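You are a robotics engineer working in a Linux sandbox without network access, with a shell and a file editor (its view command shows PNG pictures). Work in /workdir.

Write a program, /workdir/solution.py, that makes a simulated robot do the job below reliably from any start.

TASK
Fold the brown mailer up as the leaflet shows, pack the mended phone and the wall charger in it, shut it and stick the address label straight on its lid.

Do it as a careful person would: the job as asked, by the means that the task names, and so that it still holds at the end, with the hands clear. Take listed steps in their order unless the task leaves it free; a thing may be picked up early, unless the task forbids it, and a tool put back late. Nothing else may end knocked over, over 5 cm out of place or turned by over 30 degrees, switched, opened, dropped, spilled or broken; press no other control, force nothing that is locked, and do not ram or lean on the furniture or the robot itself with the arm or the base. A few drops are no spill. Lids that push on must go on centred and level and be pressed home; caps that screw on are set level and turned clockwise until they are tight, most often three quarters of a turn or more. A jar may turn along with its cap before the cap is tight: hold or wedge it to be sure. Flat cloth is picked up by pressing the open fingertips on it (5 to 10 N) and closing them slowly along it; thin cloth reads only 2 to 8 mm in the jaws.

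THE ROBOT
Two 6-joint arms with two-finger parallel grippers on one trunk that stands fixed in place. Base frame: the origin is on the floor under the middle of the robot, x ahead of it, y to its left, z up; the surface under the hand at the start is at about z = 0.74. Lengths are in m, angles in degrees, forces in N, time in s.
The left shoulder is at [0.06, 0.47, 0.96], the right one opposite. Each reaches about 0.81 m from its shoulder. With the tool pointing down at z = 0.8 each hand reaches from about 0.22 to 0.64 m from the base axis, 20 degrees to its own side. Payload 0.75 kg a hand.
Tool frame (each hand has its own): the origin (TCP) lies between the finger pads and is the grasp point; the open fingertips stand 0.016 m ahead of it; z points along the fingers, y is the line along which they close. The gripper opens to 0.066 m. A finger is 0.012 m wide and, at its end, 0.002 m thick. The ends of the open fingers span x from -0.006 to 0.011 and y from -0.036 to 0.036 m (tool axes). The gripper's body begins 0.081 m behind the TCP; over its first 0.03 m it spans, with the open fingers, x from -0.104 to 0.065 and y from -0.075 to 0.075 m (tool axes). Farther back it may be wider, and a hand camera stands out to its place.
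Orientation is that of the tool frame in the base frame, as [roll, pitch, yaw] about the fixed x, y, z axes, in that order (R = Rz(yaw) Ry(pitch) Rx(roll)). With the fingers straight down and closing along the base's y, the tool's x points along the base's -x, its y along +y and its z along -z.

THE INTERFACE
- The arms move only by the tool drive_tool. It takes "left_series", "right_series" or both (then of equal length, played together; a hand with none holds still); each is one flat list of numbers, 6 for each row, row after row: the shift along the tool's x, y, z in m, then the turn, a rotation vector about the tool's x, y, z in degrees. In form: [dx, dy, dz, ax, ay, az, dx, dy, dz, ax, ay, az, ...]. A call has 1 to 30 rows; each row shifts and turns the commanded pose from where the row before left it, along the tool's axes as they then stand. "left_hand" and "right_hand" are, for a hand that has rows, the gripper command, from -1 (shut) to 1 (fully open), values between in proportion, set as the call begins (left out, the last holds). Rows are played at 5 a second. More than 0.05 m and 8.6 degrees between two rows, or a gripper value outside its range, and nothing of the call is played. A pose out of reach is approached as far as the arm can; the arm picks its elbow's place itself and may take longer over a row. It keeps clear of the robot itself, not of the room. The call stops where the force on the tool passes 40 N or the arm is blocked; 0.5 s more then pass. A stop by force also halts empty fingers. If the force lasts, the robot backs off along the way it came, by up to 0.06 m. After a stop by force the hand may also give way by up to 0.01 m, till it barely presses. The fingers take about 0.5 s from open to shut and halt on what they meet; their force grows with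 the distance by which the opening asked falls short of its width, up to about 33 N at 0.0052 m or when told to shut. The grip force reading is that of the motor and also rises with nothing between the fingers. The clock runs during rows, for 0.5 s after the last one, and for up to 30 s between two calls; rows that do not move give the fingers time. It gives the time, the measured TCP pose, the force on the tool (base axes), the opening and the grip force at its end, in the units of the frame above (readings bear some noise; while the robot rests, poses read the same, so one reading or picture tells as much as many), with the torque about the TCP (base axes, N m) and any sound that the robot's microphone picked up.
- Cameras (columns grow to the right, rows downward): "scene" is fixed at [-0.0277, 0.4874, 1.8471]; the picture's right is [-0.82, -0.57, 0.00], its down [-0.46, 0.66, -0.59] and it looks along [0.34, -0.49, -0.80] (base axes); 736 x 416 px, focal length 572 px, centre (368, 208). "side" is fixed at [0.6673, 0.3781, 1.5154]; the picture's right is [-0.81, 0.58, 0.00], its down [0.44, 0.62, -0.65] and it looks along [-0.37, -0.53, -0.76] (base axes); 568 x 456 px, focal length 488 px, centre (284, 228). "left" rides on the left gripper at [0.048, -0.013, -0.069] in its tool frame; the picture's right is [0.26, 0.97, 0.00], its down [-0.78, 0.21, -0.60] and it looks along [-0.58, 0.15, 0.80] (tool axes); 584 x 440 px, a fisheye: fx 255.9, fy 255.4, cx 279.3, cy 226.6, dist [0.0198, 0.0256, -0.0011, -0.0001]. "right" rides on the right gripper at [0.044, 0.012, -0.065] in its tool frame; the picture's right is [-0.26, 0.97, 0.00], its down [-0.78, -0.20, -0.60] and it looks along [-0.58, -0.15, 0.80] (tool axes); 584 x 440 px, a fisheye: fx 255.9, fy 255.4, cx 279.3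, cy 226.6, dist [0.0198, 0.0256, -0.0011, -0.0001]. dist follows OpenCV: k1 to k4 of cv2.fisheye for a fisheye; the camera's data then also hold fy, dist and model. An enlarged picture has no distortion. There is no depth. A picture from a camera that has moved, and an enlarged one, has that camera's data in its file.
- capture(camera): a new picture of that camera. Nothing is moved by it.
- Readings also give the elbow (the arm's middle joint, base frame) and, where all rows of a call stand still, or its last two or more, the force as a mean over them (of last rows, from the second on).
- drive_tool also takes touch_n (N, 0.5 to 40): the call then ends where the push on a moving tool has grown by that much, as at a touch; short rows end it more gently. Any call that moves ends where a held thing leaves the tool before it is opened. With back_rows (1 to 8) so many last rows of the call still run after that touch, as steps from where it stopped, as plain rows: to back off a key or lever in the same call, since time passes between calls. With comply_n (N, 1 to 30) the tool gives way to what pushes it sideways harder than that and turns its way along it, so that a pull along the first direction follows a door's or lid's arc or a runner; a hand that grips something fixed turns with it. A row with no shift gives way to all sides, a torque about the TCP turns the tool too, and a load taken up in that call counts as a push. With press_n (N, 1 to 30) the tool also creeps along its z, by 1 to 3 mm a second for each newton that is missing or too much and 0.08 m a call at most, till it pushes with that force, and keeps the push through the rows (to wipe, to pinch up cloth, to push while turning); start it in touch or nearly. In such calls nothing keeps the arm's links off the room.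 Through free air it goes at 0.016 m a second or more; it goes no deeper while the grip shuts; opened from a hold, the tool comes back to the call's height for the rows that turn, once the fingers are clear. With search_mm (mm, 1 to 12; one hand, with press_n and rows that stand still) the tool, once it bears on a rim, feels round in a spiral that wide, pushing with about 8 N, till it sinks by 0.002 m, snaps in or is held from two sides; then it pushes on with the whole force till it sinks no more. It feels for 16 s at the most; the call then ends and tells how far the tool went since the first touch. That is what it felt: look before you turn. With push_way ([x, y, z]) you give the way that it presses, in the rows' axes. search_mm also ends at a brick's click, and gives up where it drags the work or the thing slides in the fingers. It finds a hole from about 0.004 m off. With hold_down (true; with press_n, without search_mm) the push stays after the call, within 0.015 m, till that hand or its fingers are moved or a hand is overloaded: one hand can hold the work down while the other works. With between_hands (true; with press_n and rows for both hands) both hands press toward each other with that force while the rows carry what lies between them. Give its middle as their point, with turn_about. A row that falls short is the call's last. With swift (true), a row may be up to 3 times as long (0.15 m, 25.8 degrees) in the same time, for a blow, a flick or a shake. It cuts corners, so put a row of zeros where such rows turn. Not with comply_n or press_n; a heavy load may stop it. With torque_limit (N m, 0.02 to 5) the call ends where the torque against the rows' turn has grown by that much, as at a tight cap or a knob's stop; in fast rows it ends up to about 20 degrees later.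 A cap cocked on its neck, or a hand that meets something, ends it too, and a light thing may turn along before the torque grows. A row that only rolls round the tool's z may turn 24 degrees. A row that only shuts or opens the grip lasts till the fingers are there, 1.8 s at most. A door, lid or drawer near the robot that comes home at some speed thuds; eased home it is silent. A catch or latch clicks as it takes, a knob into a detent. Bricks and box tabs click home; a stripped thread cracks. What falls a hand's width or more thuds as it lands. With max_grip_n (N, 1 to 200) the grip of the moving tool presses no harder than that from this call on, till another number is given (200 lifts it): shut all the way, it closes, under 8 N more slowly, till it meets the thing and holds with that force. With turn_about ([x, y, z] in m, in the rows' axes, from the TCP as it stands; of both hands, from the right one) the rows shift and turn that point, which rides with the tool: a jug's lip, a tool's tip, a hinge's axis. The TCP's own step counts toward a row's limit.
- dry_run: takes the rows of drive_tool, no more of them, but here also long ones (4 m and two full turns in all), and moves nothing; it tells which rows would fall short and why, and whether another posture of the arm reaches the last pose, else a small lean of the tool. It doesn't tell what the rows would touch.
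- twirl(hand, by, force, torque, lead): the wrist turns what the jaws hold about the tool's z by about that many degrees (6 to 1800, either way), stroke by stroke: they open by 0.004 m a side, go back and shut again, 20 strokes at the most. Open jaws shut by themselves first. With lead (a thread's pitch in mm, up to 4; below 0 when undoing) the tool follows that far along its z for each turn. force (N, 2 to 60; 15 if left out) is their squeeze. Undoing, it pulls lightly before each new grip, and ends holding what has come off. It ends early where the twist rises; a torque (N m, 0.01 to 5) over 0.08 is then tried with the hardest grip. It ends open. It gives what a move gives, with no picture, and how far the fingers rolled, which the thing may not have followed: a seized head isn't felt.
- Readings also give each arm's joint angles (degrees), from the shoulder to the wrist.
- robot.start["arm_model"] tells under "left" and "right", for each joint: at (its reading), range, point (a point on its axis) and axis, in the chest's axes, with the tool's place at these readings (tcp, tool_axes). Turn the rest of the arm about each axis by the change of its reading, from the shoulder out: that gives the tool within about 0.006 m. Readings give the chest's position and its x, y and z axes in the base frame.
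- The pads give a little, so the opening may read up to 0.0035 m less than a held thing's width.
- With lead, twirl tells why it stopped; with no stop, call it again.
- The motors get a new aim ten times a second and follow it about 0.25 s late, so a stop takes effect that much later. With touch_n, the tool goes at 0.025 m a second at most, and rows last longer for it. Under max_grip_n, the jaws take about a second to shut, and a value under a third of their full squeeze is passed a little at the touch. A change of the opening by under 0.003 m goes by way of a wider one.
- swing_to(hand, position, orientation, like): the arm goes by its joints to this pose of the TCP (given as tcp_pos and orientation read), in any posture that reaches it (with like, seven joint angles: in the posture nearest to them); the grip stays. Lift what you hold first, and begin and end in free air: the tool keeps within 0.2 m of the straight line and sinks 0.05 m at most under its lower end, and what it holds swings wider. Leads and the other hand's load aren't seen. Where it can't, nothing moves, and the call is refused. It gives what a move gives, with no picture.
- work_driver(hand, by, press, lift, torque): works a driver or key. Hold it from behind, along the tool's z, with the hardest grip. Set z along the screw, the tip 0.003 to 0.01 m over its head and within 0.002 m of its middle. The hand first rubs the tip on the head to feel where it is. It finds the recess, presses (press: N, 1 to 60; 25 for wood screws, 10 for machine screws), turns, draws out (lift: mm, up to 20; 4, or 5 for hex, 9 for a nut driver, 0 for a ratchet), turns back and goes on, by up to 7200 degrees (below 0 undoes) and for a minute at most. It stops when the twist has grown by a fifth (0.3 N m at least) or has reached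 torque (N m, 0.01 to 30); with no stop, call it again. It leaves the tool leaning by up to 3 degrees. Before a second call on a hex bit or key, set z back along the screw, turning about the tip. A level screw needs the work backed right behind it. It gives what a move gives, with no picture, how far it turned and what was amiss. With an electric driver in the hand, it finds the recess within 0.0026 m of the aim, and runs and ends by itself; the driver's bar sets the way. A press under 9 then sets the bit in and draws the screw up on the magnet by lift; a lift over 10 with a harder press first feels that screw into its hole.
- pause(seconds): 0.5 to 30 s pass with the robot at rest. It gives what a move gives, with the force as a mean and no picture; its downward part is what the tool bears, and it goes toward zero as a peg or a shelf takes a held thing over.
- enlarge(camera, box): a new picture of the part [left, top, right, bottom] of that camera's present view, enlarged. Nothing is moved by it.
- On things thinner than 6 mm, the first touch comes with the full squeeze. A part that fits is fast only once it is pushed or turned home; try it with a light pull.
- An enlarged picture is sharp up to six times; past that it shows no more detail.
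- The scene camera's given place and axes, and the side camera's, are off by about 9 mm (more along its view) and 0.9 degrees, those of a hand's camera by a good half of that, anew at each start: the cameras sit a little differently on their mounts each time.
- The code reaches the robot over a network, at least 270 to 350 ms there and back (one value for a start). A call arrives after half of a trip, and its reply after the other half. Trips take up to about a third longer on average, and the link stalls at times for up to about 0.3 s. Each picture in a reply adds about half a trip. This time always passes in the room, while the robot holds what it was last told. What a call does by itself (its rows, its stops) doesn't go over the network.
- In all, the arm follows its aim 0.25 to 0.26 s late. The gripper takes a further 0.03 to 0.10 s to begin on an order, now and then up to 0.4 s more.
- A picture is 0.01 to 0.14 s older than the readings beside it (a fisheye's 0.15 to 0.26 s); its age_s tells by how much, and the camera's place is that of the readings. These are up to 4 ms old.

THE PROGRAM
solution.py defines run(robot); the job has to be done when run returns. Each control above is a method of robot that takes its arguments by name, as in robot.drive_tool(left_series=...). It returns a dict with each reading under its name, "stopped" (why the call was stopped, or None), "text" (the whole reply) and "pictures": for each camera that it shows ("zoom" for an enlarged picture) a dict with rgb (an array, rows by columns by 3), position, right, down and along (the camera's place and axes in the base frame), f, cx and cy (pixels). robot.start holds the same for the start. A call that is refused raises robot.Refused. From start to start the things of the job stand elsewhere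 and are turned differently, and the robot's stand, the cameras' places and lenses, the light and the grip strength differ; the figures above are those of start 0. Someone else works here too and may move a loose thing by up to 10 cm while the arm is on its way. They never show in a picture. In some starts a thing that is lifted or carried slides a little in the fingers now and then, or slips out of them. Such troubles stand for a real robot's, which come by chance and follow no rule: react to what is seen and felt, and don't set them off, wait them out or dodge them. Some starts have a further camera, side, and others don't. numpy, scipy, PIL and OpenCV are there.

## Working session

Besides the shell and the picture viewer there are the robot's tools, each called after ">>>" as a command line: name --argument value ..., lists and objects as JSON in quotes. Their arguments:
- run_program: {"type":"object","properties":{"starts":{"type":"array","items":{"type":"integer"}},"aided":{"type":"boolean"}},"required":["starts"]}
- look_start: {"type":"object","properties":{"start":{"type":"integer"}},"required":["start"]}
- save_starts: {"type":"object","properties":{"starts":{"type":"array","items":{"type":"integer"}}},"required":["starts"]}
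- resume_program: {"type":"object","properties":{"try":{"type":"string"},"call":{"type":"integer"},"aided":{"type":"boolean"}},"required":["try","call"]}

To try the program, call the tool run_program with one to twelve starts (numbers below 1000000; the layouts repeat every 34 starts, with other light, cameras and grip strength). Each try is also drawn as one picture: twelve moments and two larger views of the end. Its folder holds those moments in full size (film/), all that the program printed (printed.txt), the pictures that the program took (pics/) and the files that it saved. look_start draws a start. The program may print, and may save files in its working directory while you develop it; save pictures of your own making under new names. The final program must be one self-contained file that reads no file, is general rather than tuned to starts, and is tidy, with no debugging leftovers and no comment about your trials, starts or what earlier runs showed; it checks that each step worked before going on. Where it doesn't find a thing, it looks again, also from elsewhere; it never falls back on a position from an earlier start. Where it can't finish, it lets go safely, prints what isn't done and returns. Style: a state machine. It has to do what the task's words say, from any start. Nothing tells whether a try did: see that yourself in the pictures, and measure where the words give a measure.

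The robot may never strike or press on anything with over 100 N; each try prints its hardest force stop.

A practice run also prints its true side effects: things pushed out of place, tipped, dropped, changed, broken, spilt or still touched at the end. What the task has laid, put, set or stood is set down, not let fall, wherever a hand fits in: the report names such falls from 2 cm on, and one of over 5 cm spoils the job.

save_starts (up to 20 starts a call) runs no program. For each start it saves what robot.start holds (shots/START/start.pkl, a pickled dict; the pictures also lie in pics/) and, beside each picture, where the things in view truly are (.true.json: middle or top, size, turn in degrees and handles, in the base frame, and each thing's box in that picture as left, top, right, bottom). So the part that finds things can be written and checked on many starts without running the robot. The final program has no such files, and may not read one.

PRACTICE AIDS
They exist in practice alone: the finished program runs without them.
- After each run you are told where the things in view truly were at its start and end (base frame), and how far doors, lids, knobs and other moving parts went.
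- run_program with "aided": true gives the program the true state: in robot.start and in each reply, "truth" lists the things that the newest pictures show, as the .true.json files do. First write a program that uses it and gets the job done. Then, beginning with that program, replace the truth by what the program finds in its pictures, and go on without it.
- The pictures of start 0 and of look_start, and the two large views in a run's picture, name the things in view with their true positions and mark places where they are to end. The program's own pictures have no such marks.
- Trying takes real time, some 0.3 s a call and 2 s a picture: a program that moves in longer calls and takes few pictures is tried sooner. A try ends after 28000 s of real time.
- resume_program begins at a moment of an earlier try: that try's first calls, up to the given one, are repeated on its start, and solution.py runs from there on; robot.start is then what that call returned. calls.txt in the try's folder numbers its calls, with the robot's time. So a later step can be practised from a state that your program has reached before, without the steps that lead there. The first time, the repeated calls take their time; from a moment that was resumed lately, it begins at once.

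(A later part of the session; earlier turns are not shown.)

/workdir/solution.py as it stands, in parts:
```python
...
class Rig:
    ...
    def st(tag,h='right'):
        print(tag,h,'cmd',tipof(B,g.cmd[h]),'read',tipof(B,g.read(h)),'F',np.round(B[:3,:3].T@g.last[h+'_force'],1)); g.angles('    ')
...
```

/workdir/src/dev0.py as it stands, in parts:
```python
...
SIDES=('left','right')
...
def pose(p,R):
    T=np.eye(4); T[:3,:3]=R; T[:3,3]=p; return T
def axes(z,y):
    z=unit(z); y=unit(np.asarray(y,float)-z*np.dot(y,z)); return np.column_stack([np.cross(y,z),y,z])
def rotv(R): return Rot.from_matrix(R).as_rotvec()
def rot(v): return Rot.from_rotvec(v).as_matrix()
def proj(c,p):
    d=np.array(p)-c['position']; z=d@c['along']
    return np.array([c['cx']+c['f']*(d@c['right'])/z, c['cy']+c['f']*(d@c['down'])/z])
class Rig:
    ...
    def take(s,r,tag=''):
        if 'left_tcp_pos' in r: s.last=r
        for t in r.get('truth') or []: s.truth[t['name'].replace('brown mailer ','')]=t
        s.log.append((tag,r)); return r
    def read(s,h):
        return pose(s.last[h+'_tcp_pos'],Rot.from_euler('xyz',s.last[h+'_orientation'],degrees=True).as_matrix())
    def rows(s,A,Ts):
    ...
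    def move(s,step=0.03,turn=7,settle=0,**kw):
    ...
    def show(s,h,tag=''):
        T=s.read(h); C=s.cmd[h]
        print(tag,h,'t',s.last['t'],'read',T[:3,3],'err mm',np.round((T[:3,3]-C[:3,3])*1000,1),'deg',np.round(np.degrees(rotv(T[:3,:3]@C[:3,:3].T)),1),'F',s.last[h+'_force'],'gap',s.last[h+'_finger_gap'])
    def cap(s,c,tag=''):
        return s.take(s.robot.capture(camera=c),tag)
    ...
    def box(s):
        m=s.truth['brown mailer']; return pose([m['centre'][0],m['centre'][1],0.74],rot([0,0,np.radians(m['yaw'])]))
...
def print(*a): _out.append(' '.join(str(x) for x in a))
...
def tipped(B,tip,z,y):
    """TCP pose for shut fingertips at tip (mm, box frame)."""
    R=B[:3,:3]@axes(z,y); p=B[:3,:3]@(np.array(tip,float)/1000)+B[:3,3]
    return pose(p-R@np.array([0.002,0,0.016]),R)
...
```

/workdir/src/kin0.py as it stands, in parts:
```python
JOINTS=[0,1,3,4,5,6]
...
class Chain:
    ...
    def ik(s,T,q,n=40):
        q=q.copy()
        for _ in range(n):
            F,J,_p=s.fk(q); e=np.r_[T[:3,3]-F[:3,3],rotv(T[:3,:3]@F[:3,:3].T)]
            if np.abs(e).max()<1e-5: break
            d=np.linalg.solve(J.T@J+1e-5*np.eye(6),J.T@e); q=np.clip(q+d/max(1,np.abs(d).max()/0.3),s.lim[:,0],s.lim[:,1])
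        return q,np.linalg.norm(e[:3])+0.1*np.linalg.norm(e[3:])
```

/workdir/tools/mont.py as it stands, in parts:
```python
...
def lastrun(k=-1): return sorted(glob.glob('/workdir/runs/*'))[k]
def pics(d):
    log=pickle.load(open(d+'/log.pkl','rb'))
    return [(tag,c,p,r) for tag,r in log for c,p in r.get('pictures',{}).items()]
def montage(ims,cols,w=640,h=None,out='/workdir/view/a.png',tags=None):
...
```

```bash
cd /workdir; cat > src/vis0.py <<'E'
CARD=0.0026
def mirror(pts): return pts+[(-u,v) for u,v in pts[::-1]]
def build_panels():
    P={}
    def add(name,parent,pivot,axis,poly):
        poly=np.array(poly,float)/1000
        if np.sum(poly[:,0]*np.roll(poly[:,1],-1)-poly[:,1]*np.roll(poly[:,0],-1))<0: poly=poly[::-1]
        P[name]=dict(parent=parent,pivot=np.array([pivot[0]/1000,pivot[1]/1000,CARD/2]),axis=np.array([*axis,0.]),poly=poly)
    add('floor',None,(0,0),(1,0),mirror([(88.3,-51.5),(88.3,51.5)]))
    add('front','floor',(0,-51.5),(-1,0),mirror([(0.01,-100.3),(5.1,-101.7),(8.8,-105.4),(10.2,-110.4),(85,-110.4),(85,-51.5)]))
    add('back','floor',(0,51.5),(1,0),mirror([(85,51.5),(85,110.6)]))
    add('lid','back',(0,110.6),(1,0),mirror([(77,110.6),(77,210.2)]))
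    add('tuck','lid',(0,210.2),(1,0),mirror([(72.1,210.2),(72.1,240.7),(70.5,249),(65.7,256.3),(58.5,261),(50,262.7)]))
    for s,n in ((-1,'L'),(1,'R')):
        f=lambda pts,t=1:[(s*u,t*v) for u,v in pts]
        add('outer'+n,'floor',(s*88.3,0),(0,-s),f([(88.3,-51.5),(93,-52.8),(147.3,-52.8),(147.3,52.8),(93,52.8),(88.3,51.5)]))
        add('top'+n,'outer'+n,(s*147.3,0),(0,-s),f([(147.3,-48.6),(154.1,-48.6),(154.1,48.6),(147.3,48.6)]))
        add('inner'+n,'top'+n,(s*154.1,0),(0,-s),f([(154.1,-48.6),(209.6,-45.5),(209.6,-9.1),(212.6,-7),(212.6,7),(209.6,9.1),(209.6,45.5),(154.1,48.6)]))
        ear=[(85,107.8),(107.7,106.7),(131.5,92.7),(131.5,59.2),(127.3,55),(85,54.5)]
        add('fear'+n,'front',(s*85,0),(0,-s),f(ear,-1))
        add('bear'+n,'back',(s*85,0),(0,-s),f(ear))
        add('wing'+n,'lid',(s*77,0),(0,-s),f([(77,203.3),(126.3,186.2),(126.3,155),(115,136.7),(101.5,122.7),(91.5,117),(77,113.7)]))
    return P
PANELS=build_panels(); NAMES=list(PANELS); HINGES=NAMES[1:]
SLOTS=[np.array([(s*u,v) for u,v in ((78.8,-10.9),(78.8,10.9),(83.4,10.9),(83.4,-10.9))][::s])/1000 for s in (-1,1)]
def panel_poses(ang):
    out={'floor':np.eye(4)}
    for n in HINGES:
        p=PANELS[n]; R=rot(p['axis']*np.radians(ang.get(n,0.)))
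        out[n]=out[p['parent']]@pose(p['pivot']-R@p['pivot'],R)
    return out
def apply(T,X): return X@T[:3,:3].T+T[:3,3]
def inv(T): return pose(-T[:3,:3].T@T[:3,3],T[:3,:3].T)
def build_samples(step=0.004):
    rows=[]
    for k,n in enumerate(NAMES):
        own=PANELS[n]; creases=[m for m in HINGES if m==n or PANELS[m]['parent']==n]
        for poly in [own['poly']]+(SLOTS if n=='floor' else []):
            for a,b in zip(poly,np.roll(poly,-1,0)):
                L=np.linalg.norm(b-a)
                if L<0.0035: continue
                t=(b-a)/L; m=max(1,int(round(L/step)))
                for f in (np.arange(m)+.5)/m:
                    x=a+f*(b-a); crease=-1
                    for c in creases:
                        h=PANELS[c]; d=x-h['pivot'][:2]
                        if abs(d[0]*h['axis'][1]-d[1]*h['axis'][0])<1e-4: crease=NAMES.index(c)
                    rows.append([k,*x,t[1],-t[0],crease])
    r=np.array(rows); return r[:,0].astype(int),r[:,1:3],r[:,3:5],r[:,5].astype(int)
S_PANEL,S_XY,S_OUT,S_CREASE=build_samples()
def inside(poly,xy):
    a=poly[None]; b=np.roll(poly,-1,0)[None]; x=xy[:,:1]; y=xy[:,1:2]
    cross=((a[...,1]>y)!=(b[...,1]>y))&(x<a[...,0]+(y-a[...,1])*(b[...,0]-a[...,0])/(b[...,1]-a[...,1]+1e-12))
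    return cross.sum(1)%2==1
class Picture:
    def __init__(s,p):
        s.rgb=p['rgb']; s.f=np.array([p['f'],p.get('fy',p['f'])]); s.c=np.array([p['cx'],p['cy']]); s.dist=p.get('dist') if p.get('model')=='fisheye' else None
        u,_,v=np.linalg.svd(np.column_stack([p['right'],p['down'],p['along']])); s.T=pose(p['position'],u@v)
        s.img=cv2.GaussianBlur(s.rgb.astype(np.float32),(0,0),0.7); s.h,s.w=s.rgb.shape[:2]
    def project(s,X):
        if s.dist is None: return X[:,:2]/np.maximum(X[:,2:],1e-3)*s.f+s.c-0.5
        r=np.maximum(np.hypot(X[:,0],X[:,1]),1e-9); t=np.arctan2(r,X[:,2]); k=s.dist; t2=t*t
        return X[:,:2]*(t*(1+t2*(k[0]+t2*(k[1]+t2*(k[2]+t2*k[3]))))/r)[:,None]*s.f+s.c-0.5
    def rays(s,px):
        m=(np.asarray(px,float)+0.5-s.c)/s.f
        if s.dist is None: X=np.column_stack([m,np.ones(len(m))]); return X/np.linalg.norm(X,axis=1)[:,None]
        d=np.maximum(np.linalg.norm(m,axis=1),1e-9); t=d.copy(); k=s.dist
        for _ in range(12): t2=t*t; t=d/(1+t2*(k[0]+t2*(k[1]+t2*(k[2]+t2*k[3]))))
        return np.column_stack([m*(np.sin(t)/d)[:,None],np.cos(t)])
    def within(s,X,px,m=4):
        ok=(px[:,0]>m)&(px[:,1]>m)&(px[:,0]<s.w-m)&(px[:,1]<s.h-m)&(X[:,2]>0.01)
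        if s.dist is not None: ok&=np.linalg.norm(px-s.c,axis=1)<0.48*s.w
        return ok
    def sample(s,px,img=None):
        return cv2.remap(s.img if img is None else img,px[...,0].astype(np.float32),px[...,1].astype(np.float32),cv2.INTER_LINEAR,borderMode=cv2.BORDER_REPLICATE)
def warmth(c): return (c[...,0]-c[...,2])/(c[...,0]+c[...,2]+20)
def outline(ang,eye,occ=()):
    """Visible edge samples, in the box frame: points, outward directions, sample numbers."""
    Ts=panel_poses(ang); A=np.array([Ts[n] for n in NAMES])
    facing=np.einsum('kj,kj->k',A[:,:3,2],eye-A[:,:3,3])-CARD/2
    loc=np.column_stack([S_XY,np.where(facing[S_PANEL]>0,CARD,0)])
    X=np.einsum('nij,nj->ni',A[S_PANEL,:3,:3],loc)+A[S_PANEL,:3,3]
    O=np.einsum('nij,nj->ni',A[S_PANEL,:3,:2],S_OUT)
    ray=eye-X; dist=np.linalg.norm(ray,axis=1)
    ok=(np.abs(facing[S_PANEL])>0.12*dist)&(S_CREASE<0)
    for k,n in enumerate(NAMES):
        L=(X-A[k,:3,3])@A[k,:3,:3]; e=(eye-A[k,:3,3])@A[k,:3,:3]
        zf=CARD if facing[k]>0 else 0
        t=(zf-L[:,2])/(e[2]-L[:,2]+1e-12); i=np.flatnonzero(ok&(S_PANEL!=k)&(t*dist>0.001)&(t<1))
        if len(i): ok[i[inside(PANELS[n]['poly'],L[i,:2]+t[i,None]*(e[:2]-L[i,:2]))]]=False
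    i=np.flatnonzero(ok); return X[i],O[i],i,loc[i]
def find_edges(pic,px,nrm,reach):
    k=np.arange(-reach-5,reach+5.01); prof=pic.sample(px[:,None]+k[None,:,None]*nrm[:,None])
    red=prof[...,0]; w=warmth(prof)
    g=(red[:,4:-6]-red[:,6:-4])/(red[:,3:-7]+25)
    inner=np.minimum(w[:,2:-8],w[:,:-10]); outer=np.minimum(w[:,8:-2],w[:,10:])
    score=np.clip(g,0,None)*np.clip((inner-0.08)/0.08,0,1)*(red[:,2:-8]>45)
    peak=(g>=np.roll(g,1,1))&(g>=np.roll(g,-1,1)); peak[:,[0,-1]]=False
    score=np.minimum(score,0.2)*peak*(score>0.05)*np.exp(-0.5*(k[5:-5]/reach)**2)
    j=score.argmax(1); n=np.arange(len(px)); ok=score[n,j]>0; j=np.clip(j,1,g.shape[1]-2)
    a,b,c=g[n,j-1],g[n,j],g[n,j+1]
    return k[5:-5][j]+np.clip(0.5*(a-c)/np.minimum(a-2*b+c,-1e-6),-.5,.5),ok
def fit_camera(pic,T,ang,reaches=(30,20,12,8,5,3,3),sig=(0.01,0.06),mask=None):
    """T: camera pose in the box frame."""
    T0=T.copy()
    for reach in reaches:
        X,O,idx,_=outline(ang,T[:3,3]); W=inv(T); C=apply(W,X); px=pic.project(C)
        Tn=np.cross(O,[0,0,1]); tp=pic.project(apply(W,X+1e-4*Tn))-px; op=pic.project(apply(W,X+1e-4*O))-px
        nrm=tp[:,::-1]*[1,-1]/np.linalg.norm(tp,axis=1)[:,None]; nrm*=np.sign((nrm*op).sum(1))[:,None]
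        ok=pic.within(C,px)
        if mask is not None: ok&=pic.sample(px[None],mask)[0]==0
        X,px,nrm,idx=X[ok],px[ok],nrm[ok],idx[ok]; nv=len(X)
        d,ok=find_edges(pic,px,nrm,reach); X,tgt,nrm,idx=X[ok],(px+d[:,None]*nrm)[ok],nrm[ok],idx[ok]
        for it in range(5):
            C=apply(inv(T),X); px=pic.project(C); r=((px-tgt)*nrm).sum(1)
            G=np.column_stack([((pic.project(C+1e-5*e)-px)*nrm).sum(1)/1e-5 for e in np.eye(3)])
            J=-np.hstack([G,np.cross(C,G)]); sc=max(0.5,reach/3/(1+it/2)); w=1/(1+(r/sc)**2)**2/max(1,reach/4)**2
            D=inv(T0)@T; e0=np.r_[D[:3,3],rotv(D[:3,:3])]; Pw=1/np.repeat(sig,3)**2
            H=J.T@(J*w[:,None])+np.diag(Pw); dx=-np.linalg.solve(H,J.T@(w*r)+Pw*e0); T=T@pose(dx[:3],rot(dx[3:]))
    return T,dict(n=nv,good=int((np.abs(r)<1).sum()),H=H,px=px,r=r,idx=idx,X=X,nrm=nrm)
def draw(pic,T,ang,info=None,scale=1):
    im=cv2.resize(pic.rgb,None,fx=scale,fy=scale,interpolation=cv2.INTER_CUBIC); X,O,idx,_=outline(ang,T[:3,3]); C=apply(inv(T),X); px=pic.project(C)
    for p in px[pic.within(C,px)]: cv2.circle(im,tuple(((p+.5)*scale).astype(int)),1,(255,0,0),-1)
    if info:
        for p in info['px'][np.abs(info['r'])<1]: cv2.circle(im,tuple(((p+.5)*scale).astype(int)),1,(0,255,0),-1)
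    return im
E
cat > exp/e3.py <<'E'
def main(g,robot):
    B=g.box(); rng=np.random.default_rng(1); st=robot.start
    ch={h:Chain(st['arm_model'][h],np.array(st['chest position'])) for h in SIDES}
    for h,s in (('left',-1),('right',1)):
        o='right' if h=='left' else 'left'
        g.move(**{o:pose([0.33,s*0.36,1.05],axes([0,0,-1],[0,1,0]))},step=.045)
        n=0
        while n<26:
            z=[-s*rng.uniform(-.2,1.0),rng.uniform(-.5,.6),-1]; a=rng.uniform(-1.6,1.6)
            T=tipped(B,[s*rng.uniform(-60,180),rng.uniform(-60,170),rng.uniform(70,170)],z,[-np.cos(a),np.sin(a),0])
            q=np.radians(g.last[h+'_joint angles'])[JOINTS]; ok=True; A=g.cmd[h]; w=rotv(A[:3,:3].T@T[:3,:3])
            for f in np.linspace(.1,1,10):
                q,e=ch[h].ik(pose(A[:3,3]+f*(T[:3,3]-A[:3,3]),A[:3,:3]@rot(w*f)),q); ok&=e<1e-3 and q[4]>.3 and q[2]>.3
            if not ok: continue
            n+=1
            g.move(**{h:T,h+'_hand':[1,1,0,-1][n%4]},step=.045,turn=8.5,settle=1); g.log[-1]+=(g.cmd[h].copy(),)
            g.cap(h,h)
        g.move(**{h:tipped(B,[s*20,0,80],[-s*.5,0,-1],[-1,0,0]),h+'_hand':-1})
        for zz in (20,10,0,-5,-10,-15,-20,-10,0,10,40):
            g.move(**{h:tipped(B,[s*20,0,zz],[-s*.5,0,-1],[-1,0,0])},settle=2); g.log[-1]+=(g.cmd[h].copy(),); g.cap(h,h+' press')
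        g.move(**{h:tipped(B,[s*20,0,180],[-s*.5,0,-1],[-1,0,0])})
E
cat src/dev0.py src/kin0.py exp/e3.py > solution.py; sed -i 's/for tag,r in log for/for tag,r,*_ in log for/' tools/mont.py
python3 - <<'E'
import sys; sys.path.insert(0,'tools'); from mont import *
import json,time
exec(open('src/dev0.py').read().split('import builtins')[0]); exec(open('src/vis0.py').read())
ims=[]
for i in (0,1,4,6):
    s=pickle.load(open(f'shots/{i}/start.pkl','rb')); m=[t for t in json.load(open(f'shots/{i}/pics/000_scene.true.json'))['things'] if t['name']=='brown mailer'][0]
    B=pose([*m['centre'][:2],.74],rot([0,0,np.radians(m['yaw'])]))
    for c in ('left','right','scene'):
        pic=Picture(s['pictures'][c]); t=time.time(); T,info=fit_camera(pic,inv(B)@pic.T,{}); D=inv(pic.T)@B@T
        print(i,c,info['n'],info['good'],D[:3,3]*1000,np.degrees(rotv(D[:3,:3])),round(time.time()-t,2)); ims.append(draw(pic,T,{},info))
montage(ims,3,584,400)
E
```

```text
0 left 442 371 [2.2659 0.7634 6.9597] [ 1.223  -4.9787  1.6724] 0.04
0 right 448 353 [  3.533   -7.8704 -23.4246] [ 1.2443 -0.2318  5.9998] 0.04
0 scene 505 340 [ -2.9547  -0.996  -14.9898] [-0.2112  0.5364  0.951 ] 0.03
1 left 352 306 [-4.6536 -1.7755 -1.409 ] [ 1.7314  1.2962 -4.8507] 0.03
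1 right 268 8 [0.571  1.4487 0.6733] [-1.4349  0.0107  1.1421] 0.03
1 scene 505 339 [-6.094  -2.9232 -3.6249] [ 0.5618 -0.2306 -0.6223] 0.03
4 left 435 371 [ 2.4969  3.0767 -5.7421] [ 1.77   -1.2424  0.3718] 0.03
4 right 497 22 [ 3.222  -6.8329  6.7422] [ 1.3297 -0.8263 -1.4678] 0.03
4 scene 505 425 [ 3.2005  1.7874 -0.0705] [ 0.2045 -0.7727 -0.6948] 0.03
6 left 362 319 [ 3.3108  0.4641 -2.2517] [-0.031  -1.4192 -0.6132] 0.04
6 right 228 211 [-1.5736  2.7423 -7.6888] [ 1.5481 -1.5026  2.3638] 0.03
6 scene 505 480 [ 3.2008 -2.1538  7.7783] [ 0.2077  0.4741 -0.0523] 0.03
```

View /workdir/view/a.png

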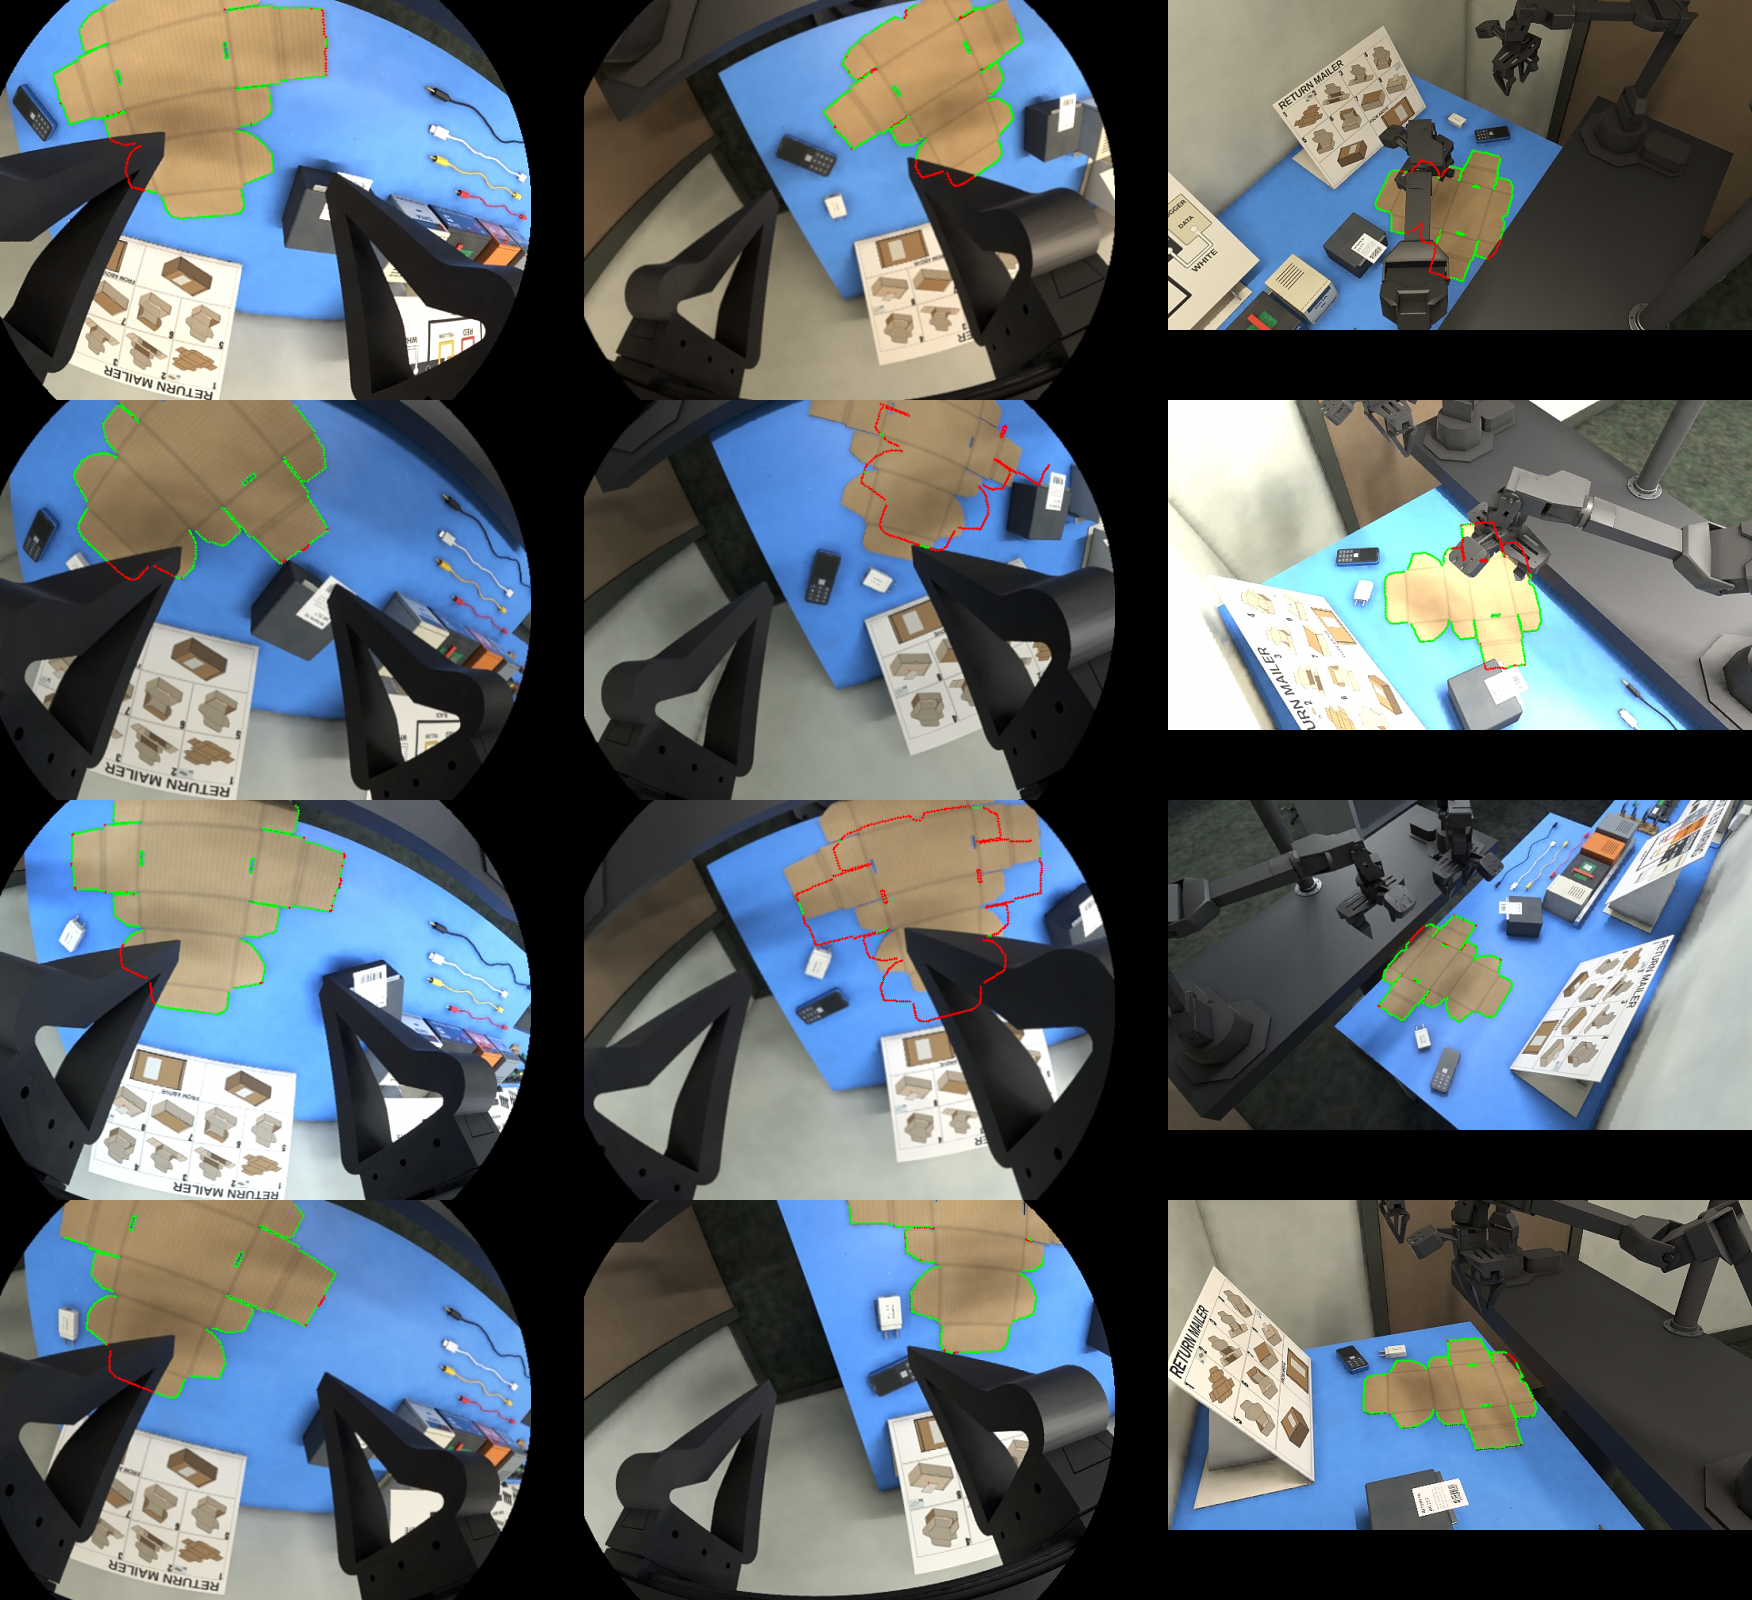

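>>> run_program --starts '[12]' --aided true

```text
start 12: the program ran to its end; ended at 216 s after 154 calls; force stops 0; side effects: none; picture: runs/007_start12/film.png
truly, at the start (base frame, m): brown mailer middle [0.332, -0.066, 0.741], turned -85.0 degrees; mended phone middle [0.288, -0.341, 0.748], turned -37.0 degrees; brown mailer inside top [0.336, -0.066, 0.743], turned -85.0 degrees; wall charger middle [0.555, -0.262, 0.749], turned -54.0 degrees; address label middle [0.515, 0.187, 0.815], turned -56.0 degrees; brown mailer left outer wall middle [0.321, 0.051, 0.741], turned to -0.0 degrees (shut 90.0, open 0.0); brown mailer left wall top middle [0.318, 0.084, 0.741], turned to -0.0 degrees (shut 90.0, open 0.0); brown mailer left back ear middle [0.401, 0.048, 0.741], turned to 0.0 degrees (shut 90.0, open 0.0); brown mailer left inner wall middle [0.315, 0.116, 0.741], turned to -0.0 degrees (shut 90.0, open 0.0); brown mailer left front ear middle [0.243, 0.034, 0.741], turned to -0.0 degrees (shut 90.0, open 0.0); brown mailer left lid wing middle [0.483, 0.046, 0.741], turned to 0.0 degrees (shut 90.0, open 0.0); brown mailer back wall middle [0.412, -0.059, 0.741], turned to -0.0 degrees (shut 90.0, open 0.0); brown mailer front wall middle [0.251, -0.073, 0.741], turned to 0.0 degrees (shut 90.0, open 0.0); brown mailer right inner wall middle [0.348, -0.248, 0.741], turned to -0.0 degrees (shut 90.0, open 0.0); brown mailer right wall top middle [0.345, -0.217, 0.741], turned to -0.0 degrees (shut 90.0, open 0.0); brown mailer right outer wall middle [0.342, -0.184, 0.741], turned to -0.0 degrees (shut 90.0, open 0.0)
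truly, at the end (base frame, m): brown mailer middle [0.332, -0.068, 0.741], turned -85.0 degrees; mended phone middle [0.288, -0.341, 0.748], turned -37.0 degrees; brown mailer inside top [0.336, -0.068, 0.743], turned -85.0 degrees; wall charger middle [0.555, -0.262, 0.749], turned -54.0 degrees; address label middle [0.515, 0.187, 0.815], turned -56.0 degrees; brown mailer back wall middle [0.413, -0.061, 0.741], turned to -0.0 degrees (shut 90.0, open 0.0); brown mailer front wall middle [0.252, -0.075, 0.742], turned to 0.1 degrees (shut 90.0, open 0.0); brown mailer right outer wall middle [0.343, -0.186, 0.742], turned to 0.0 degrees (shut 90.0, open 0.0); brown mailer right back ear middle [0.421, -0.168, 0.742], turned to 0.1 degrees (shut 90.0, open 0.0); brown mailer right front ear middle [0.262, -0.182, 0.742], turned to 0.0 degrees (shut 90.0, open 0.0); brown mailer right wall top middle [0.346, -0.218, 0.742], turned to 0.0 degrees (shut 90.0, open 0.0); brown mailer left outer wall middle [0.321, 0.049, 0.742], turned to 0.0 degrees (shut 90.0, open 0.0); brown mailer left back ear middle [0.402, 0.046, 0.742], turned to 0.0 degrees (shut 90.0, open 0.0); brown mailer left front ear middle [0.243, 0.032, 0.742], turned to 0.1 degrees (shut 90.0, open 0.0); brown mailer right inner wall middle [0.348, -0.25, 0.742], turned to 0.0 degrees (shut 90.0, open 0.0); brown mailer lid middle [0.492, -0.054, 0.741], turned to 0.0 degrees (shut 90.0, open 0.0)
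truly, parts that move: brown mailer left outer wall turns from 90 (shut) to 0 (open) degrees: -0 at the start, -0 to 0.1 on the way, 0 at the end; brown mailer left wall top turns from 90 (shut) to 0 (open) degrees: -0 at the start, -0 to -0 on the way, -0 at the end; brown mailer left back ear turns from 90 (shut) to 0 (open) degrees: 0 at the start, 0 to 0 on the way, 0 at the end; brown mailer left inner wall turns from 90 (shut) to 0 (open) degrees: -0 at the start, -0 to -0 on the way, -0 at the end; brown mailer left front ear turns from 90 (shut) to 0 (open) degrees: -0 at the start, -0 to 0.1 on the way, 0.1 at the end; brown mailer left lid wing turns from 90 (shut) to 0 (open) degrees: 0 at the start, 0 to 0 on the way, 0 at the end; brown mailer back wall turns from 90 (shut) to 0 (open) degrees: -0 at the start, -0 to -0 on the way, -0 at the end; brown mailer front wall turns from 90 (shut) to 0 (open) degrees: 0 at the start, 0 to 0.1 on the way, 0.1 at the end
```

```bash
cd /workdir; cat >> src/vis0.py <<'E'
def coarse_turn(pic,T,ang,span=9,step=1.5):
    """Turn the camera to where the outline has card inside and table outside."""
    X,O,_,_=outline(ang,T[:3,3]); X,O=X[::2],O[::2]; w=warmth(pic.img)
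    m=cv2.GaussianBlur((((w>0.1)&(pic.img[...,0]>50))*1.0-(w<-0.15)).astype(np.float32),(0,0),3)
    W=inv(T); d=0.03*np.linalg.norm(X-T[:3,3],axis=1)[:,None]; A=apply(W,X-O*d); Bq=apply(W,X+O*d); best=(-1e9,None)
    for c in (-5,0,5):
        for a in np.arange(-span,span+.01,step):
            for b in np.arange(-span,span+.01,step):
                R=rot(np.radians([a,b,c])); Ca=A@R; pa=pic.project(Ca); pb=pic.project(Bq@R); ok=pic.within(Ca,pa)
                v=pic.sample(np.stack([pa,pb]),m); sc=(np.minimum(v[0],-v[1])*ok).clip(0).sum()
                if sc>best[0]: best=(sc,R)
    return T@pose([0,0,0],best[1])
E
cat > tools/cal.py <<'E'
import sys; sys.path.insert(0,'/workdir/tools'); from mont import *
for f in ('dev0','kin0','vis0'): exec(open(f'/workdir/src/{f}.py').read().split('import builtins')[0])
def boxpose(truth):
    A=[];Bp=[]
    for t in truth:
        n=t['name'].replace('brown mailer','').strip(); s=-1 if 'left' in n else 1; n=n.replace('left ','').replace('right ','')
        c={'':(0,0),'back ear':(107.5,79.6),'front ear':(107.5,-79.6),'outer wall':(118,0),'wall top':(150.8,0),'inner wall':(182.8,0),'lid wing':(98.4,160.6),'back wall':(0,81),'front wall':(0,-80.8),'lid':(0,160.5)}.get(n)
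        if c: A.append((s*c[0]/1000,c[1]/1000)); Bp.append(t['centre'][:2])
    A=np.array(A)@[1,1j];Bp=np.array(Bp)@[1,1j]; a=np.angle(np.sum((Bp-Bp.mean())*np.conj(A-A.mean()))); t=Bp.mean()-A.mean()*np.exp(1j*a)
    return pose([t.real,t.imag,.74],rot([0,0,a]))
rd=lambda r,h: pose(r[h+'_tcp_pos'],Rot.from_euler('xyz',r[h+'_orientation'],degrees=True).as_matrix())
def load(d):
    log=pickle.load(open(d+'/log.pkl','rb')); st=log[0][1]; out={'left':[],'right':[]}
    ch={h:Chain(st['arm_model'][h],np.array(st['chest position'])) for h in SIDES}; B=boxpose(st['truth'])
    for e in log[1:]:
        r=e[1]
        if len(r['truth'])>9: B=boxpose(r['truth'])
        if len(e)>2: last=r; C=e[2]
        for h,p in r['pictures'].items():
            pic=Picture(p); T0=inv(B)@pic.T; T,info=fit_camera(pic,coarse_turn(pic,T0,{}),{},reaches=(14,10,7,5,3,3),sig=(.02,.1))
            q=np.radians(last[h+'_joint angles'])[JOINTS]; q1,_=ch[h].ik(rd(last,h),q); qc,_=ch[h].ik(C,q)
            out[h].append(dict(tag=e[0],T=B@T,Tr=pic.T,tool=rd(last,h),q=q1,qc=qc,C=C,W=np.r_[last[h+'_force'],last[h+'_torque']],info=info,pic=pic,B=B,gap=last[h+'_finger_gap']))
    return ch,out
E
python3 - <<'E'
exec(open('tools/cal.py').read())
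ch,out=load(lastrun()); pickle.dump((ch,out),open('/tmp/cal12.pkl','wb'))
for h in SIDES:
    for o in out[h][::2]:
        X=inv(o['tool'])@o['Tr']; Tt=o['T']@inv(X); T,J,_=ch[h].fk(o['q'])
        print(h[0],o['info']['n'],o['info']['good'],'tcp',np.round((Tt[:3,3]-o['tool'][:3,3])*1000,1),'rot',np.round(np.degrees(rotv(o['tool'][:3,:3].T@Tt[:3,:3])),1),'dq',np.round(np.degrees(o['q']-o['qc']),2),'tau',np.round(J.T@o['W'],2))
E
```

```text
l 244 223 tcp [4.2 2.3 1.2] rot [ 0.1 -0.1 -6.3] dq [-0.44 -0.72 -0.2  -0.27 -0.17 -2.99] tau [-0.6  -3.71 -3.68 -1.61 -0.27 -1.04]
l 474 319 tcp [ 2.2 -4.   0.3] rot [-0.   0.8 -6.2] dq [ 0.23 -0.3   0.31  0.02 -0.13  0.57] tau [ 1.35  0.75  3.23 -0.32  2.38  0.07]
l 368 229 tcp [ 0.3 -4.9 -0.7] rot [-0.6  0.4 -6.2] dq [-0.25  0.47 -0.28  0.15 -0.02 -0.58] tau [ 0.41  0.19 -2.35 -0.27 -1.77 -0.09]
l 216 135 tcp [ 2.2 -2.2  1.6] rot [-0.2  1.  -6.3] dq [ 0.34 -0.18  0.12 -0.29  0.46 -0.26] tau [ 1.61  1.06  3.38 -0.28  3.05 -0.11]
l 244 193 tcp [-1.  -1.7  3.5] rot [ 0.1  0.9 -6.3] dq [ 0.37 -0.32  0.22 -0.4   0.19  0.62] tau [ 1.92  0.63  2.98 -0.34  2.51  0.05]
l 193 182 tcp [ 3.1 -2.   0.1] rot [-0.3 -0.1 -6.2] dq [ 0.02  0.92 -0.12  0.24 -0.27 -0.6 ] tau [ 1.08 -0.41 -3.56  0.11 -3.05 -0.08]
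l 466 283 tcp [ 3.8  0.9 -2. ] rot [-0.3  0.  -6. ] dq [-0.22 -0.48  0.71  0.18  0.01 -0.9 ] tau [ 0.54 -0.29  1.17 -0.25  1.02 -0.09]
l 321 258 tcp [-0.5 -2.7  0.7] rot [-0.2  0.4 -6. ] dq [-0.15  1.08 -0.57 -0.06  0.3  -0.17] tau [ 0.24  0.2  -2.81 -0.17 -1.67 -0.05]
l 247 191 tcp [4.2 0.5 1.4] rot [-0.2  0.1 -6.3] dq [ 0.14  0.78 -0.4   1.39 -0.27 -0.66] tau [ 0.79  1.08 -2.18  0.24 -1.28  0.16]
l 238 226 tcp [ 3.7  1.4 -0.8] rot [ 0.   0.4 -6.1] dq [-0.28 -0.86  1.13  0.42 -0.46 -0.36] tau [-0.06  0.97  3.29 -0.17  2.11 -0.09]
l 214 180 tcp [-0.5 -2.7 -0.8] rot [-0.2  0.3 -6. ] dq [-0.15 -0.3   0.26  0.28  0.27  0.24] tau [-1.01  1.23  2.99  0.45  2.48  0.15]
l 312 281 tcp [-2.9 -3.1  4.2] rot [ 0.1  0.7 -6.3] dq [ 0.15 -0.16  0.21  0.33  0.35  0.13] tau [ 1.53 -0.07  2.5  -0.23  1.89  0.18]
l 193 135 tcp [ 2.4 -3.2 -0.2] rot [-0.4  0.1 -6.2] dq [-0.25  1.09  0.65  0.25 -0.31 -0.6 ] tau [-0.34  1.74  1.16  0.25  0.05 -0.06]
l 317 157 tcp [ 3.1 -1.7  1.2] rot [-0.3  0.3 -6.2] dq [-0.19 -0.8  -0.2  -0.72  0.4   0.95] tau [ 0.09 -1.62 -0.8   0.19 -0.03  0.09]
l 295 140 tcp [ 3.2 -2.1  1.8] rot [-0.4  0.4 -6.3] dq [-0.19 -0.57  0.02 -0.62  0.48  0.84] tau [ 0.4  -0.96  1.34  0.03  1.13  0.06]
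l 294 140 tcp [ 3.3 -2.   1.9] rot [-0.4  0.4 -6.2] dq [-0.15 -1.43 -0.13 -0.67  0.47  1.04] tau [ 0.15 -4.07  0.26  0.1   1.09  0.05]
l 294 140 tcp [ 2.9 -1.6  2. ] rot [-0.4  0.4 -6.2] dq [-0.15 -2.19 -0.43 -0.43  0.38  0.94] tau [-0.2  -8.35 -1.69  0.24  0.79  0.06]
l 295 141 tcp [ 2.9 -2.2  1.8] rot [-0.4  0.4 -6.3] dq [-0.02  0.05 -0.91 -0.54 -0.23  0.49] tau [-0.56 -1.53 -2.74  0.06 -1.47 -0.08]
l 351 180 tcp [ 3.1 -1.4  1.1] rot [-0.2  0.3 -6.2] dq [-0.02  1.33 -0.69 -0.57  0.24  0.41] tau [-0.95  1.49 -1.16 -0.15 -1.25 -0.06]
r 473 308 tcp [ 6.3  6.  -8.6] rot [-4.1 -1.3  3.3] dq [ 0.03 -0.15  0.05 -0.1   0.42  0.63] tau [-0.39  0.37  2.14  0.04  1.32  0.13]
r 119 110 tcp [18.2 -1.5 -1.9] rot [-4.4 -0.8  2.9] dq [ 0.43  0.08 -0.43  0.14  0.13  0.02] tau [-0.09 -1.39 -1.56  0.43 -0.08  0.04]
r 241 187 tcp [-1.1 -5.1 -5. ] rot [-2.4  4.2  0.5] dq [ 0.24 -0.03 -0.22 -0.26  0.34  0.01] tau [ 0.8   0.38  1.75 -0.11  1.39 -0.13]
r 325 135 tcp [ 7.9 -0.3 -8.9] rot [-3.7  1.2  3.1] dq [ 0.43 -0.32  0.06 -0.32 -0.06  0.07] tau [ 0.43  0.21  2.04 -0.12  1.16 -0.16]
r 334 227 tcp [ 6.5  2.3 -9. ] rot [-4.5  0.2  2.7] dq [-0.08 -0.05  0.19 -0.13  0.09  0.17] tau [-0.15  0.6   2.02 -0.09  1.02 -0.1 ]
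r 345 299 tcp [10. 12.  4.] rot [-1.2 -4.2  2.8] dq [ 0.26  0.84  0.61  0.45 -0.24  0.53] tau [-0.28  1.98  1.09 -0.13 -0.13  0.17]
r 352 310 tcp [ 6.8 -4.8 -8.5] rot [-2.4  2.2  3. ] dq [ 0.37 -0.55  0.62 -0.35 -0.23 -0.1 ] tau [ 0.45  0.23  2.04 -0.05  1.23 -0.17]
r 378 250 tcp [11.   7.1 -3.1] rot [-5.  -1.8  1.3] dq [ 0.39 -0.08  0.43  0.43 -0.02  0.29] tau [ 0.9   0.28  2.42 -0.14  1.56  0.13]
r 391 286 tcp [  0.4 -11.3  -9.2] rot [0.9 3.  2.8] dq [-0.15  0.96 -0.18 -0.37 -0.06  0.17] tau [-0.01  1.24 -0.42 -0.04 -0.85 -0.1 ]
r 401 260 tcp [ 3.7 -2.4 -8.1] rot [-4.2  2.5  1. ] dq [-0.06 -0.45  0.72 -0.12 -0.25  0.59] tau [ 0.24  0.52  2.86 -0.01  1.99  0.14]
r 294 208 tcp [ 8.  -0.7 -8.9] rot [-3.9  0.9  3.1] dq [-0.23 -0.45  0.47 -0.57 -0.1  -0.13] tau [ 0.11  0.38  2.43 -0.13  1.52 -0.16]
r 371 240 tcp [ 5.3 -1.6 -8.8] rot [-3.8  1.6  2.2] dq [-0.1   0.93 -0.09  0.11 -0.38  0.36] tau [-0.19  0.07 -2.91  0.07 -2.04  0.12]
r 188 182 tcp [16.7  3.9  3.2] rot [-2.5 -2.6  3.4] dq [ 0.22 -0.68  0.54  0.71 -0.59 -0.3 ] tau [-0.19 -1.42 -1.25  0.24 -0.2   0.06]
r 311 83 tcp [ 6.2 -4.6  3.6] rot [-1.8 -1.1  5. ] dq [ 0.17 -0.12 -0.87 -1.19  0.24  1.44] tau [ 0.41 -1.74 -1.07  0.32  0.11  0.07]
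r 275 111 tcp [14.9  3.3 -5.4] rot [-3.2 -0.1  4. ] dq [ 0.21 -0.13 -0.63 -1.41  0.21  1.68] tau [ 0.37 -1.33  0.25  0.07  0.58  0.05]
r 264 110 tcp [15.1  3.3 -5.2] rot [-3.2 -0.1  4. ] dq [ 0.18 -0.74 -0.43 -1.18  0.26  1.62] tau [-0.08 -3.65 -0.01  0.08  0.86  0.04]
r 265 111 tcp [15.2  3.4 -5.3] rot [-3.3 -0.3  4.1] dq [ 0.09 -1.81 -0.49 -0.92  0.69  1.51] tau [ 0.32 -7.72 -0.68  0.35  1.74  0.07]
r 265 109 tcp [15.2  2.7 -5.8] rot [-3.4 -0.1  3.9] dq [ 0.27  0.65 -0.8  -1.   -0.11  0.91] tau [-0.51 -0.01 -2.21  0.2  -1.14 -0.06]
r 318 131 tcp [13.7  3.2 -5.3] rot [-3.2  0.2  3.9] dq [ 0.28  0.94 -0.66 -0.93  0.02  0.63] tau [-0.31  0.74 -1.79  0.14 -1.21 -0.06]
```

```bash
cd /workdir; cat > tools/fitcal.py <<'E'
exec(open('/workdir/tools/cal.py').read())
from scipy.optimize import least_squares
ch,out=pickle.load(open(sys.argv[1],'rb'))
def gravity(c,q):
    T,J,P=c.fk(q); A=J[3:].T
    ms=[(0.8,(P[1]+P[2])/2,1),(0.32+.4,(P[2]+P[4])/2,2),(0.6,T[:3,3]-0.11*T[:3,2]-0.02*T[:3,0],5)]
    return np.array([sum(A[j]@np.cross(p-P[j],[0,0,-9.81*m]) for m,p,k in ms if k>=j) for j in range(6)])
for h in SIDES:
    D=[o for o in out[h] if o['tag']==h]; X0=inv(D[0]['tool'])@D[0]['Tr']
    for o in D: o['g']=gravity(ch[h],o['q'])
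    def res(x,mode,raw=False):
        r=[]
        for o in D:
            q=o['q']+x[:6]
            if 'g' in mode: q=q+x[12:18]*o['g']
            if 'b' in mode: q=q+x[18:24]*np.tanh(o['g']/np.array([1,.3,.3,.05,.05,.02]))
            if 'd' in mode: q=q+x[24:30]*np.tanh((o['q']-o['qc'])/.002)
            if 's' in mode: q=q+x[36:42]*(o['q']-D[0]['q'])
            T=ch[h].fk(q)[0]@X0@pose(x[6:9],rot(x[9:12]))
            if 'B' in mode: T=pose(x[30:33],rot(x[33:36]))@T
            E=inv(o['T'])@T; tip=apply(inv(X0),np.array([[0,0,.016]]))[0]
            r.append(np.r_[(apply(T,tip)-apply(o['T'],tip))*1000,np.degrees(rotv(E[:3,:3]))*3])
        r=np.array(r)
        return r if raw else np.r_[r.ravel(),x*3]
    for mode in ('','g','b','d','s','B','gbd','gbdB','gbdBs'):
        s=least_squares(res,np.zeros(42),args=(mode,),loss='soft_l1'); r=res(s.x,mode,True); x=s.x
        print(h,mode,'rms',r.std(0).round(2),'off',np.degrees(x[:6]).round(2),'cam',(x[6:9]*1000).round(1),np.degrees(x[9:12]).round(2))
        if mode=='gbdB': print('    g',np.degrees(x[12:18]).round(2),'b',np.degrees(x[18:24]).round(2),'d',np.degrees(x[24:30]).round(2),'B',x[30:36]*1000)
E
python3 tools/fitcal.py /tmp/cal12.pkl; python3 - <<'E'
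exec(open('tools/cal.py').read())
ch,out=pickle.load(open('/tmp/cal12.pkl','rb'))
montage([draw(o['pic'],inv(o['B'])@o['T'],{},o['info']) for o in (out['left'][2],out['left'][6],out['left'][29],out['right'][6],out['right'][0],out['right'][29])],3,584)
E
```

```text
left  rms [0.5  0.53 0.63 0.57 0.55 0.28] off [-0.01  0.31 -0.23 -0.07  0.25  3.32] cam [-7.9  2.8 -0.5] [ 0.25  2.13 -2.49]
left g rms [0.51 0.49 0.54 0.57 0.55 0.28] off [ 0.    0.53 -0.93 -0.04  0.2   3.32] cam [-7.9  2.9 -0.3] [ 0.22  2.14 -2.48]
left b rms [0.53 0.52 0.62 0.55 0.55 0.28] off [-0.01  0.15 -0.11 -0.06  0.23  3.32] cam [-7.9  2.8 -0.6] [ 0.25  2.14 -2.49]
left d rms [0.48 0.51 0.61 0.58 0.55 0.31] off [-0.01  0.28 -0.2  -0.06  0.25  3.31] cam [-7.9  2.8 -0.4] [ 0.23  2.13 -2.48]
left s rms [0.53 0.42 0.52 0.58 0.56 0.28] off [-0.02  0.46 -0.37 -0.08  0.21  3.32] cam [-7.9  3.2 -0.8] [ 0.24  2.15 -2.48]
left B rms [0.46 0.45 0.59 0.48 0.52 0.19] off [-0.09  0.68 -0.27  0.1   0.3   3.34] cam [-7.8  3.4 -1. ] [ 0.37  2.15 -2.51]
left gbd rms [0.47 0.49 0.52 0.59 0.53 0.3 ] off [ 0.01  0.28 -0.48 -0.04  0.19  3.31] cam [-7.9  3.  -0.3] [ 0.22  2.14 -2.48]
left gbdB rms [0.44 0.42 0.53 0.5  0.49 0.19] off [-0.06  0.36 -0.45  0.11  0.25  3.34] cam [-7.8  3.5 -0.8] [ 0.34  2.14 -2.51]
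    g [ 0.   -0.04  0.27  0.02  0.01  3.08] b [-0.    0.36 -0.45 -0.02 -0.   -0.15] d [ 0.    0.    0.    0.03 -0.01  0.03] B [ 6.2627 -0.9136 -0.9382 -0.7795 -7.2179 -1.8682]
left gbdBs rms [0.45 0.38 0.47 0.52 0.47 0.2 ] off [-0.06  0.03 -0.04  0.08  0.3   3.33] cam [-7.7  3.8 -1.3] [ 0.36  2.13 -2.51]
right  rms [0.46 0.73 0.69 0.95 0.55 0.49] off [-1.47  0.05 -0.47  4.3   1.32 -0.44] cam [-4.   1.1 13.6] [-0.54  1.08  0.27]
right g rms [0.53 0.57 0.65 0.91 0.55 0.38] off [-1.51 -0.23 -0.92  4.4   1.37 -0.46] cam [-3.9  1.  13.8] [-0.58  1.08  0.24]
right b rms [0.57 0.63 0.71 0.89 0.55 0.36] off [-1.51  0.02 -0.23  4.36  1.36 -0.46] cam [-3.9  1.1 13.7] [-0.56  1.08  0.25]
right d rms [0.49 0.73 0.63 0.92 0.55 0.46] off [-1.49  0.04 -0.47  4.27  1.36 -0.44] cam [-3.9  1.  13.8] [-0.58  1.08  0.27]
right s rms [0.41 0.61 0.62 0.95 0.54 0.48] off [-1.51  0.   -0.5   4.38  1.34 -0.46] cam [-3.9  0.9 13.7] [-0.53  1.07  0.24]
right B rms [0.32 0.5  0.48 0.42 0.36 0.27] off [-0.7  -0.02 -0.76  4.17  1.5  -0.26] cam [-3.3  1.7 12.9] [-0.42  0.78  0.26]
right gbd rms [0.49 0.56 0.64 0.87 0.56 0.36] off [-1.53 -0.15 -0.44  4.38  1.36 -0.47] cam [-3.8  0.9 13.9] [-0.57  1.08  0.23]
right gbdB rms [0.28 0.41 0.37 0.41 0.37 0.23] off [-0.71 -0.35 -0.46  4.21  1.54 -0.27] cam [-3.3  1.8 12.6] [-0.42  0.79  0.26]
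    g [-0.    0.07  0.15  0.04 -0.29 -1.34] b [ 0.   -0.35 -0.46  0.    0.    0.05] d [ 0.01 -0.02 -0.02 -0.03  0.01 -0.02] B [  4.5693   3.4378  -3.2156   4.8447   1.1252 -10.0862]
right gbdBs rms [0.28 0.36 0.33 0.41 0.36 0.24] off [-0.71 -0.48 -0.1   4.21  1.52 -0.29] cam [-3.3  2.1 12. ] [-0.41  0.79  0.24]
```

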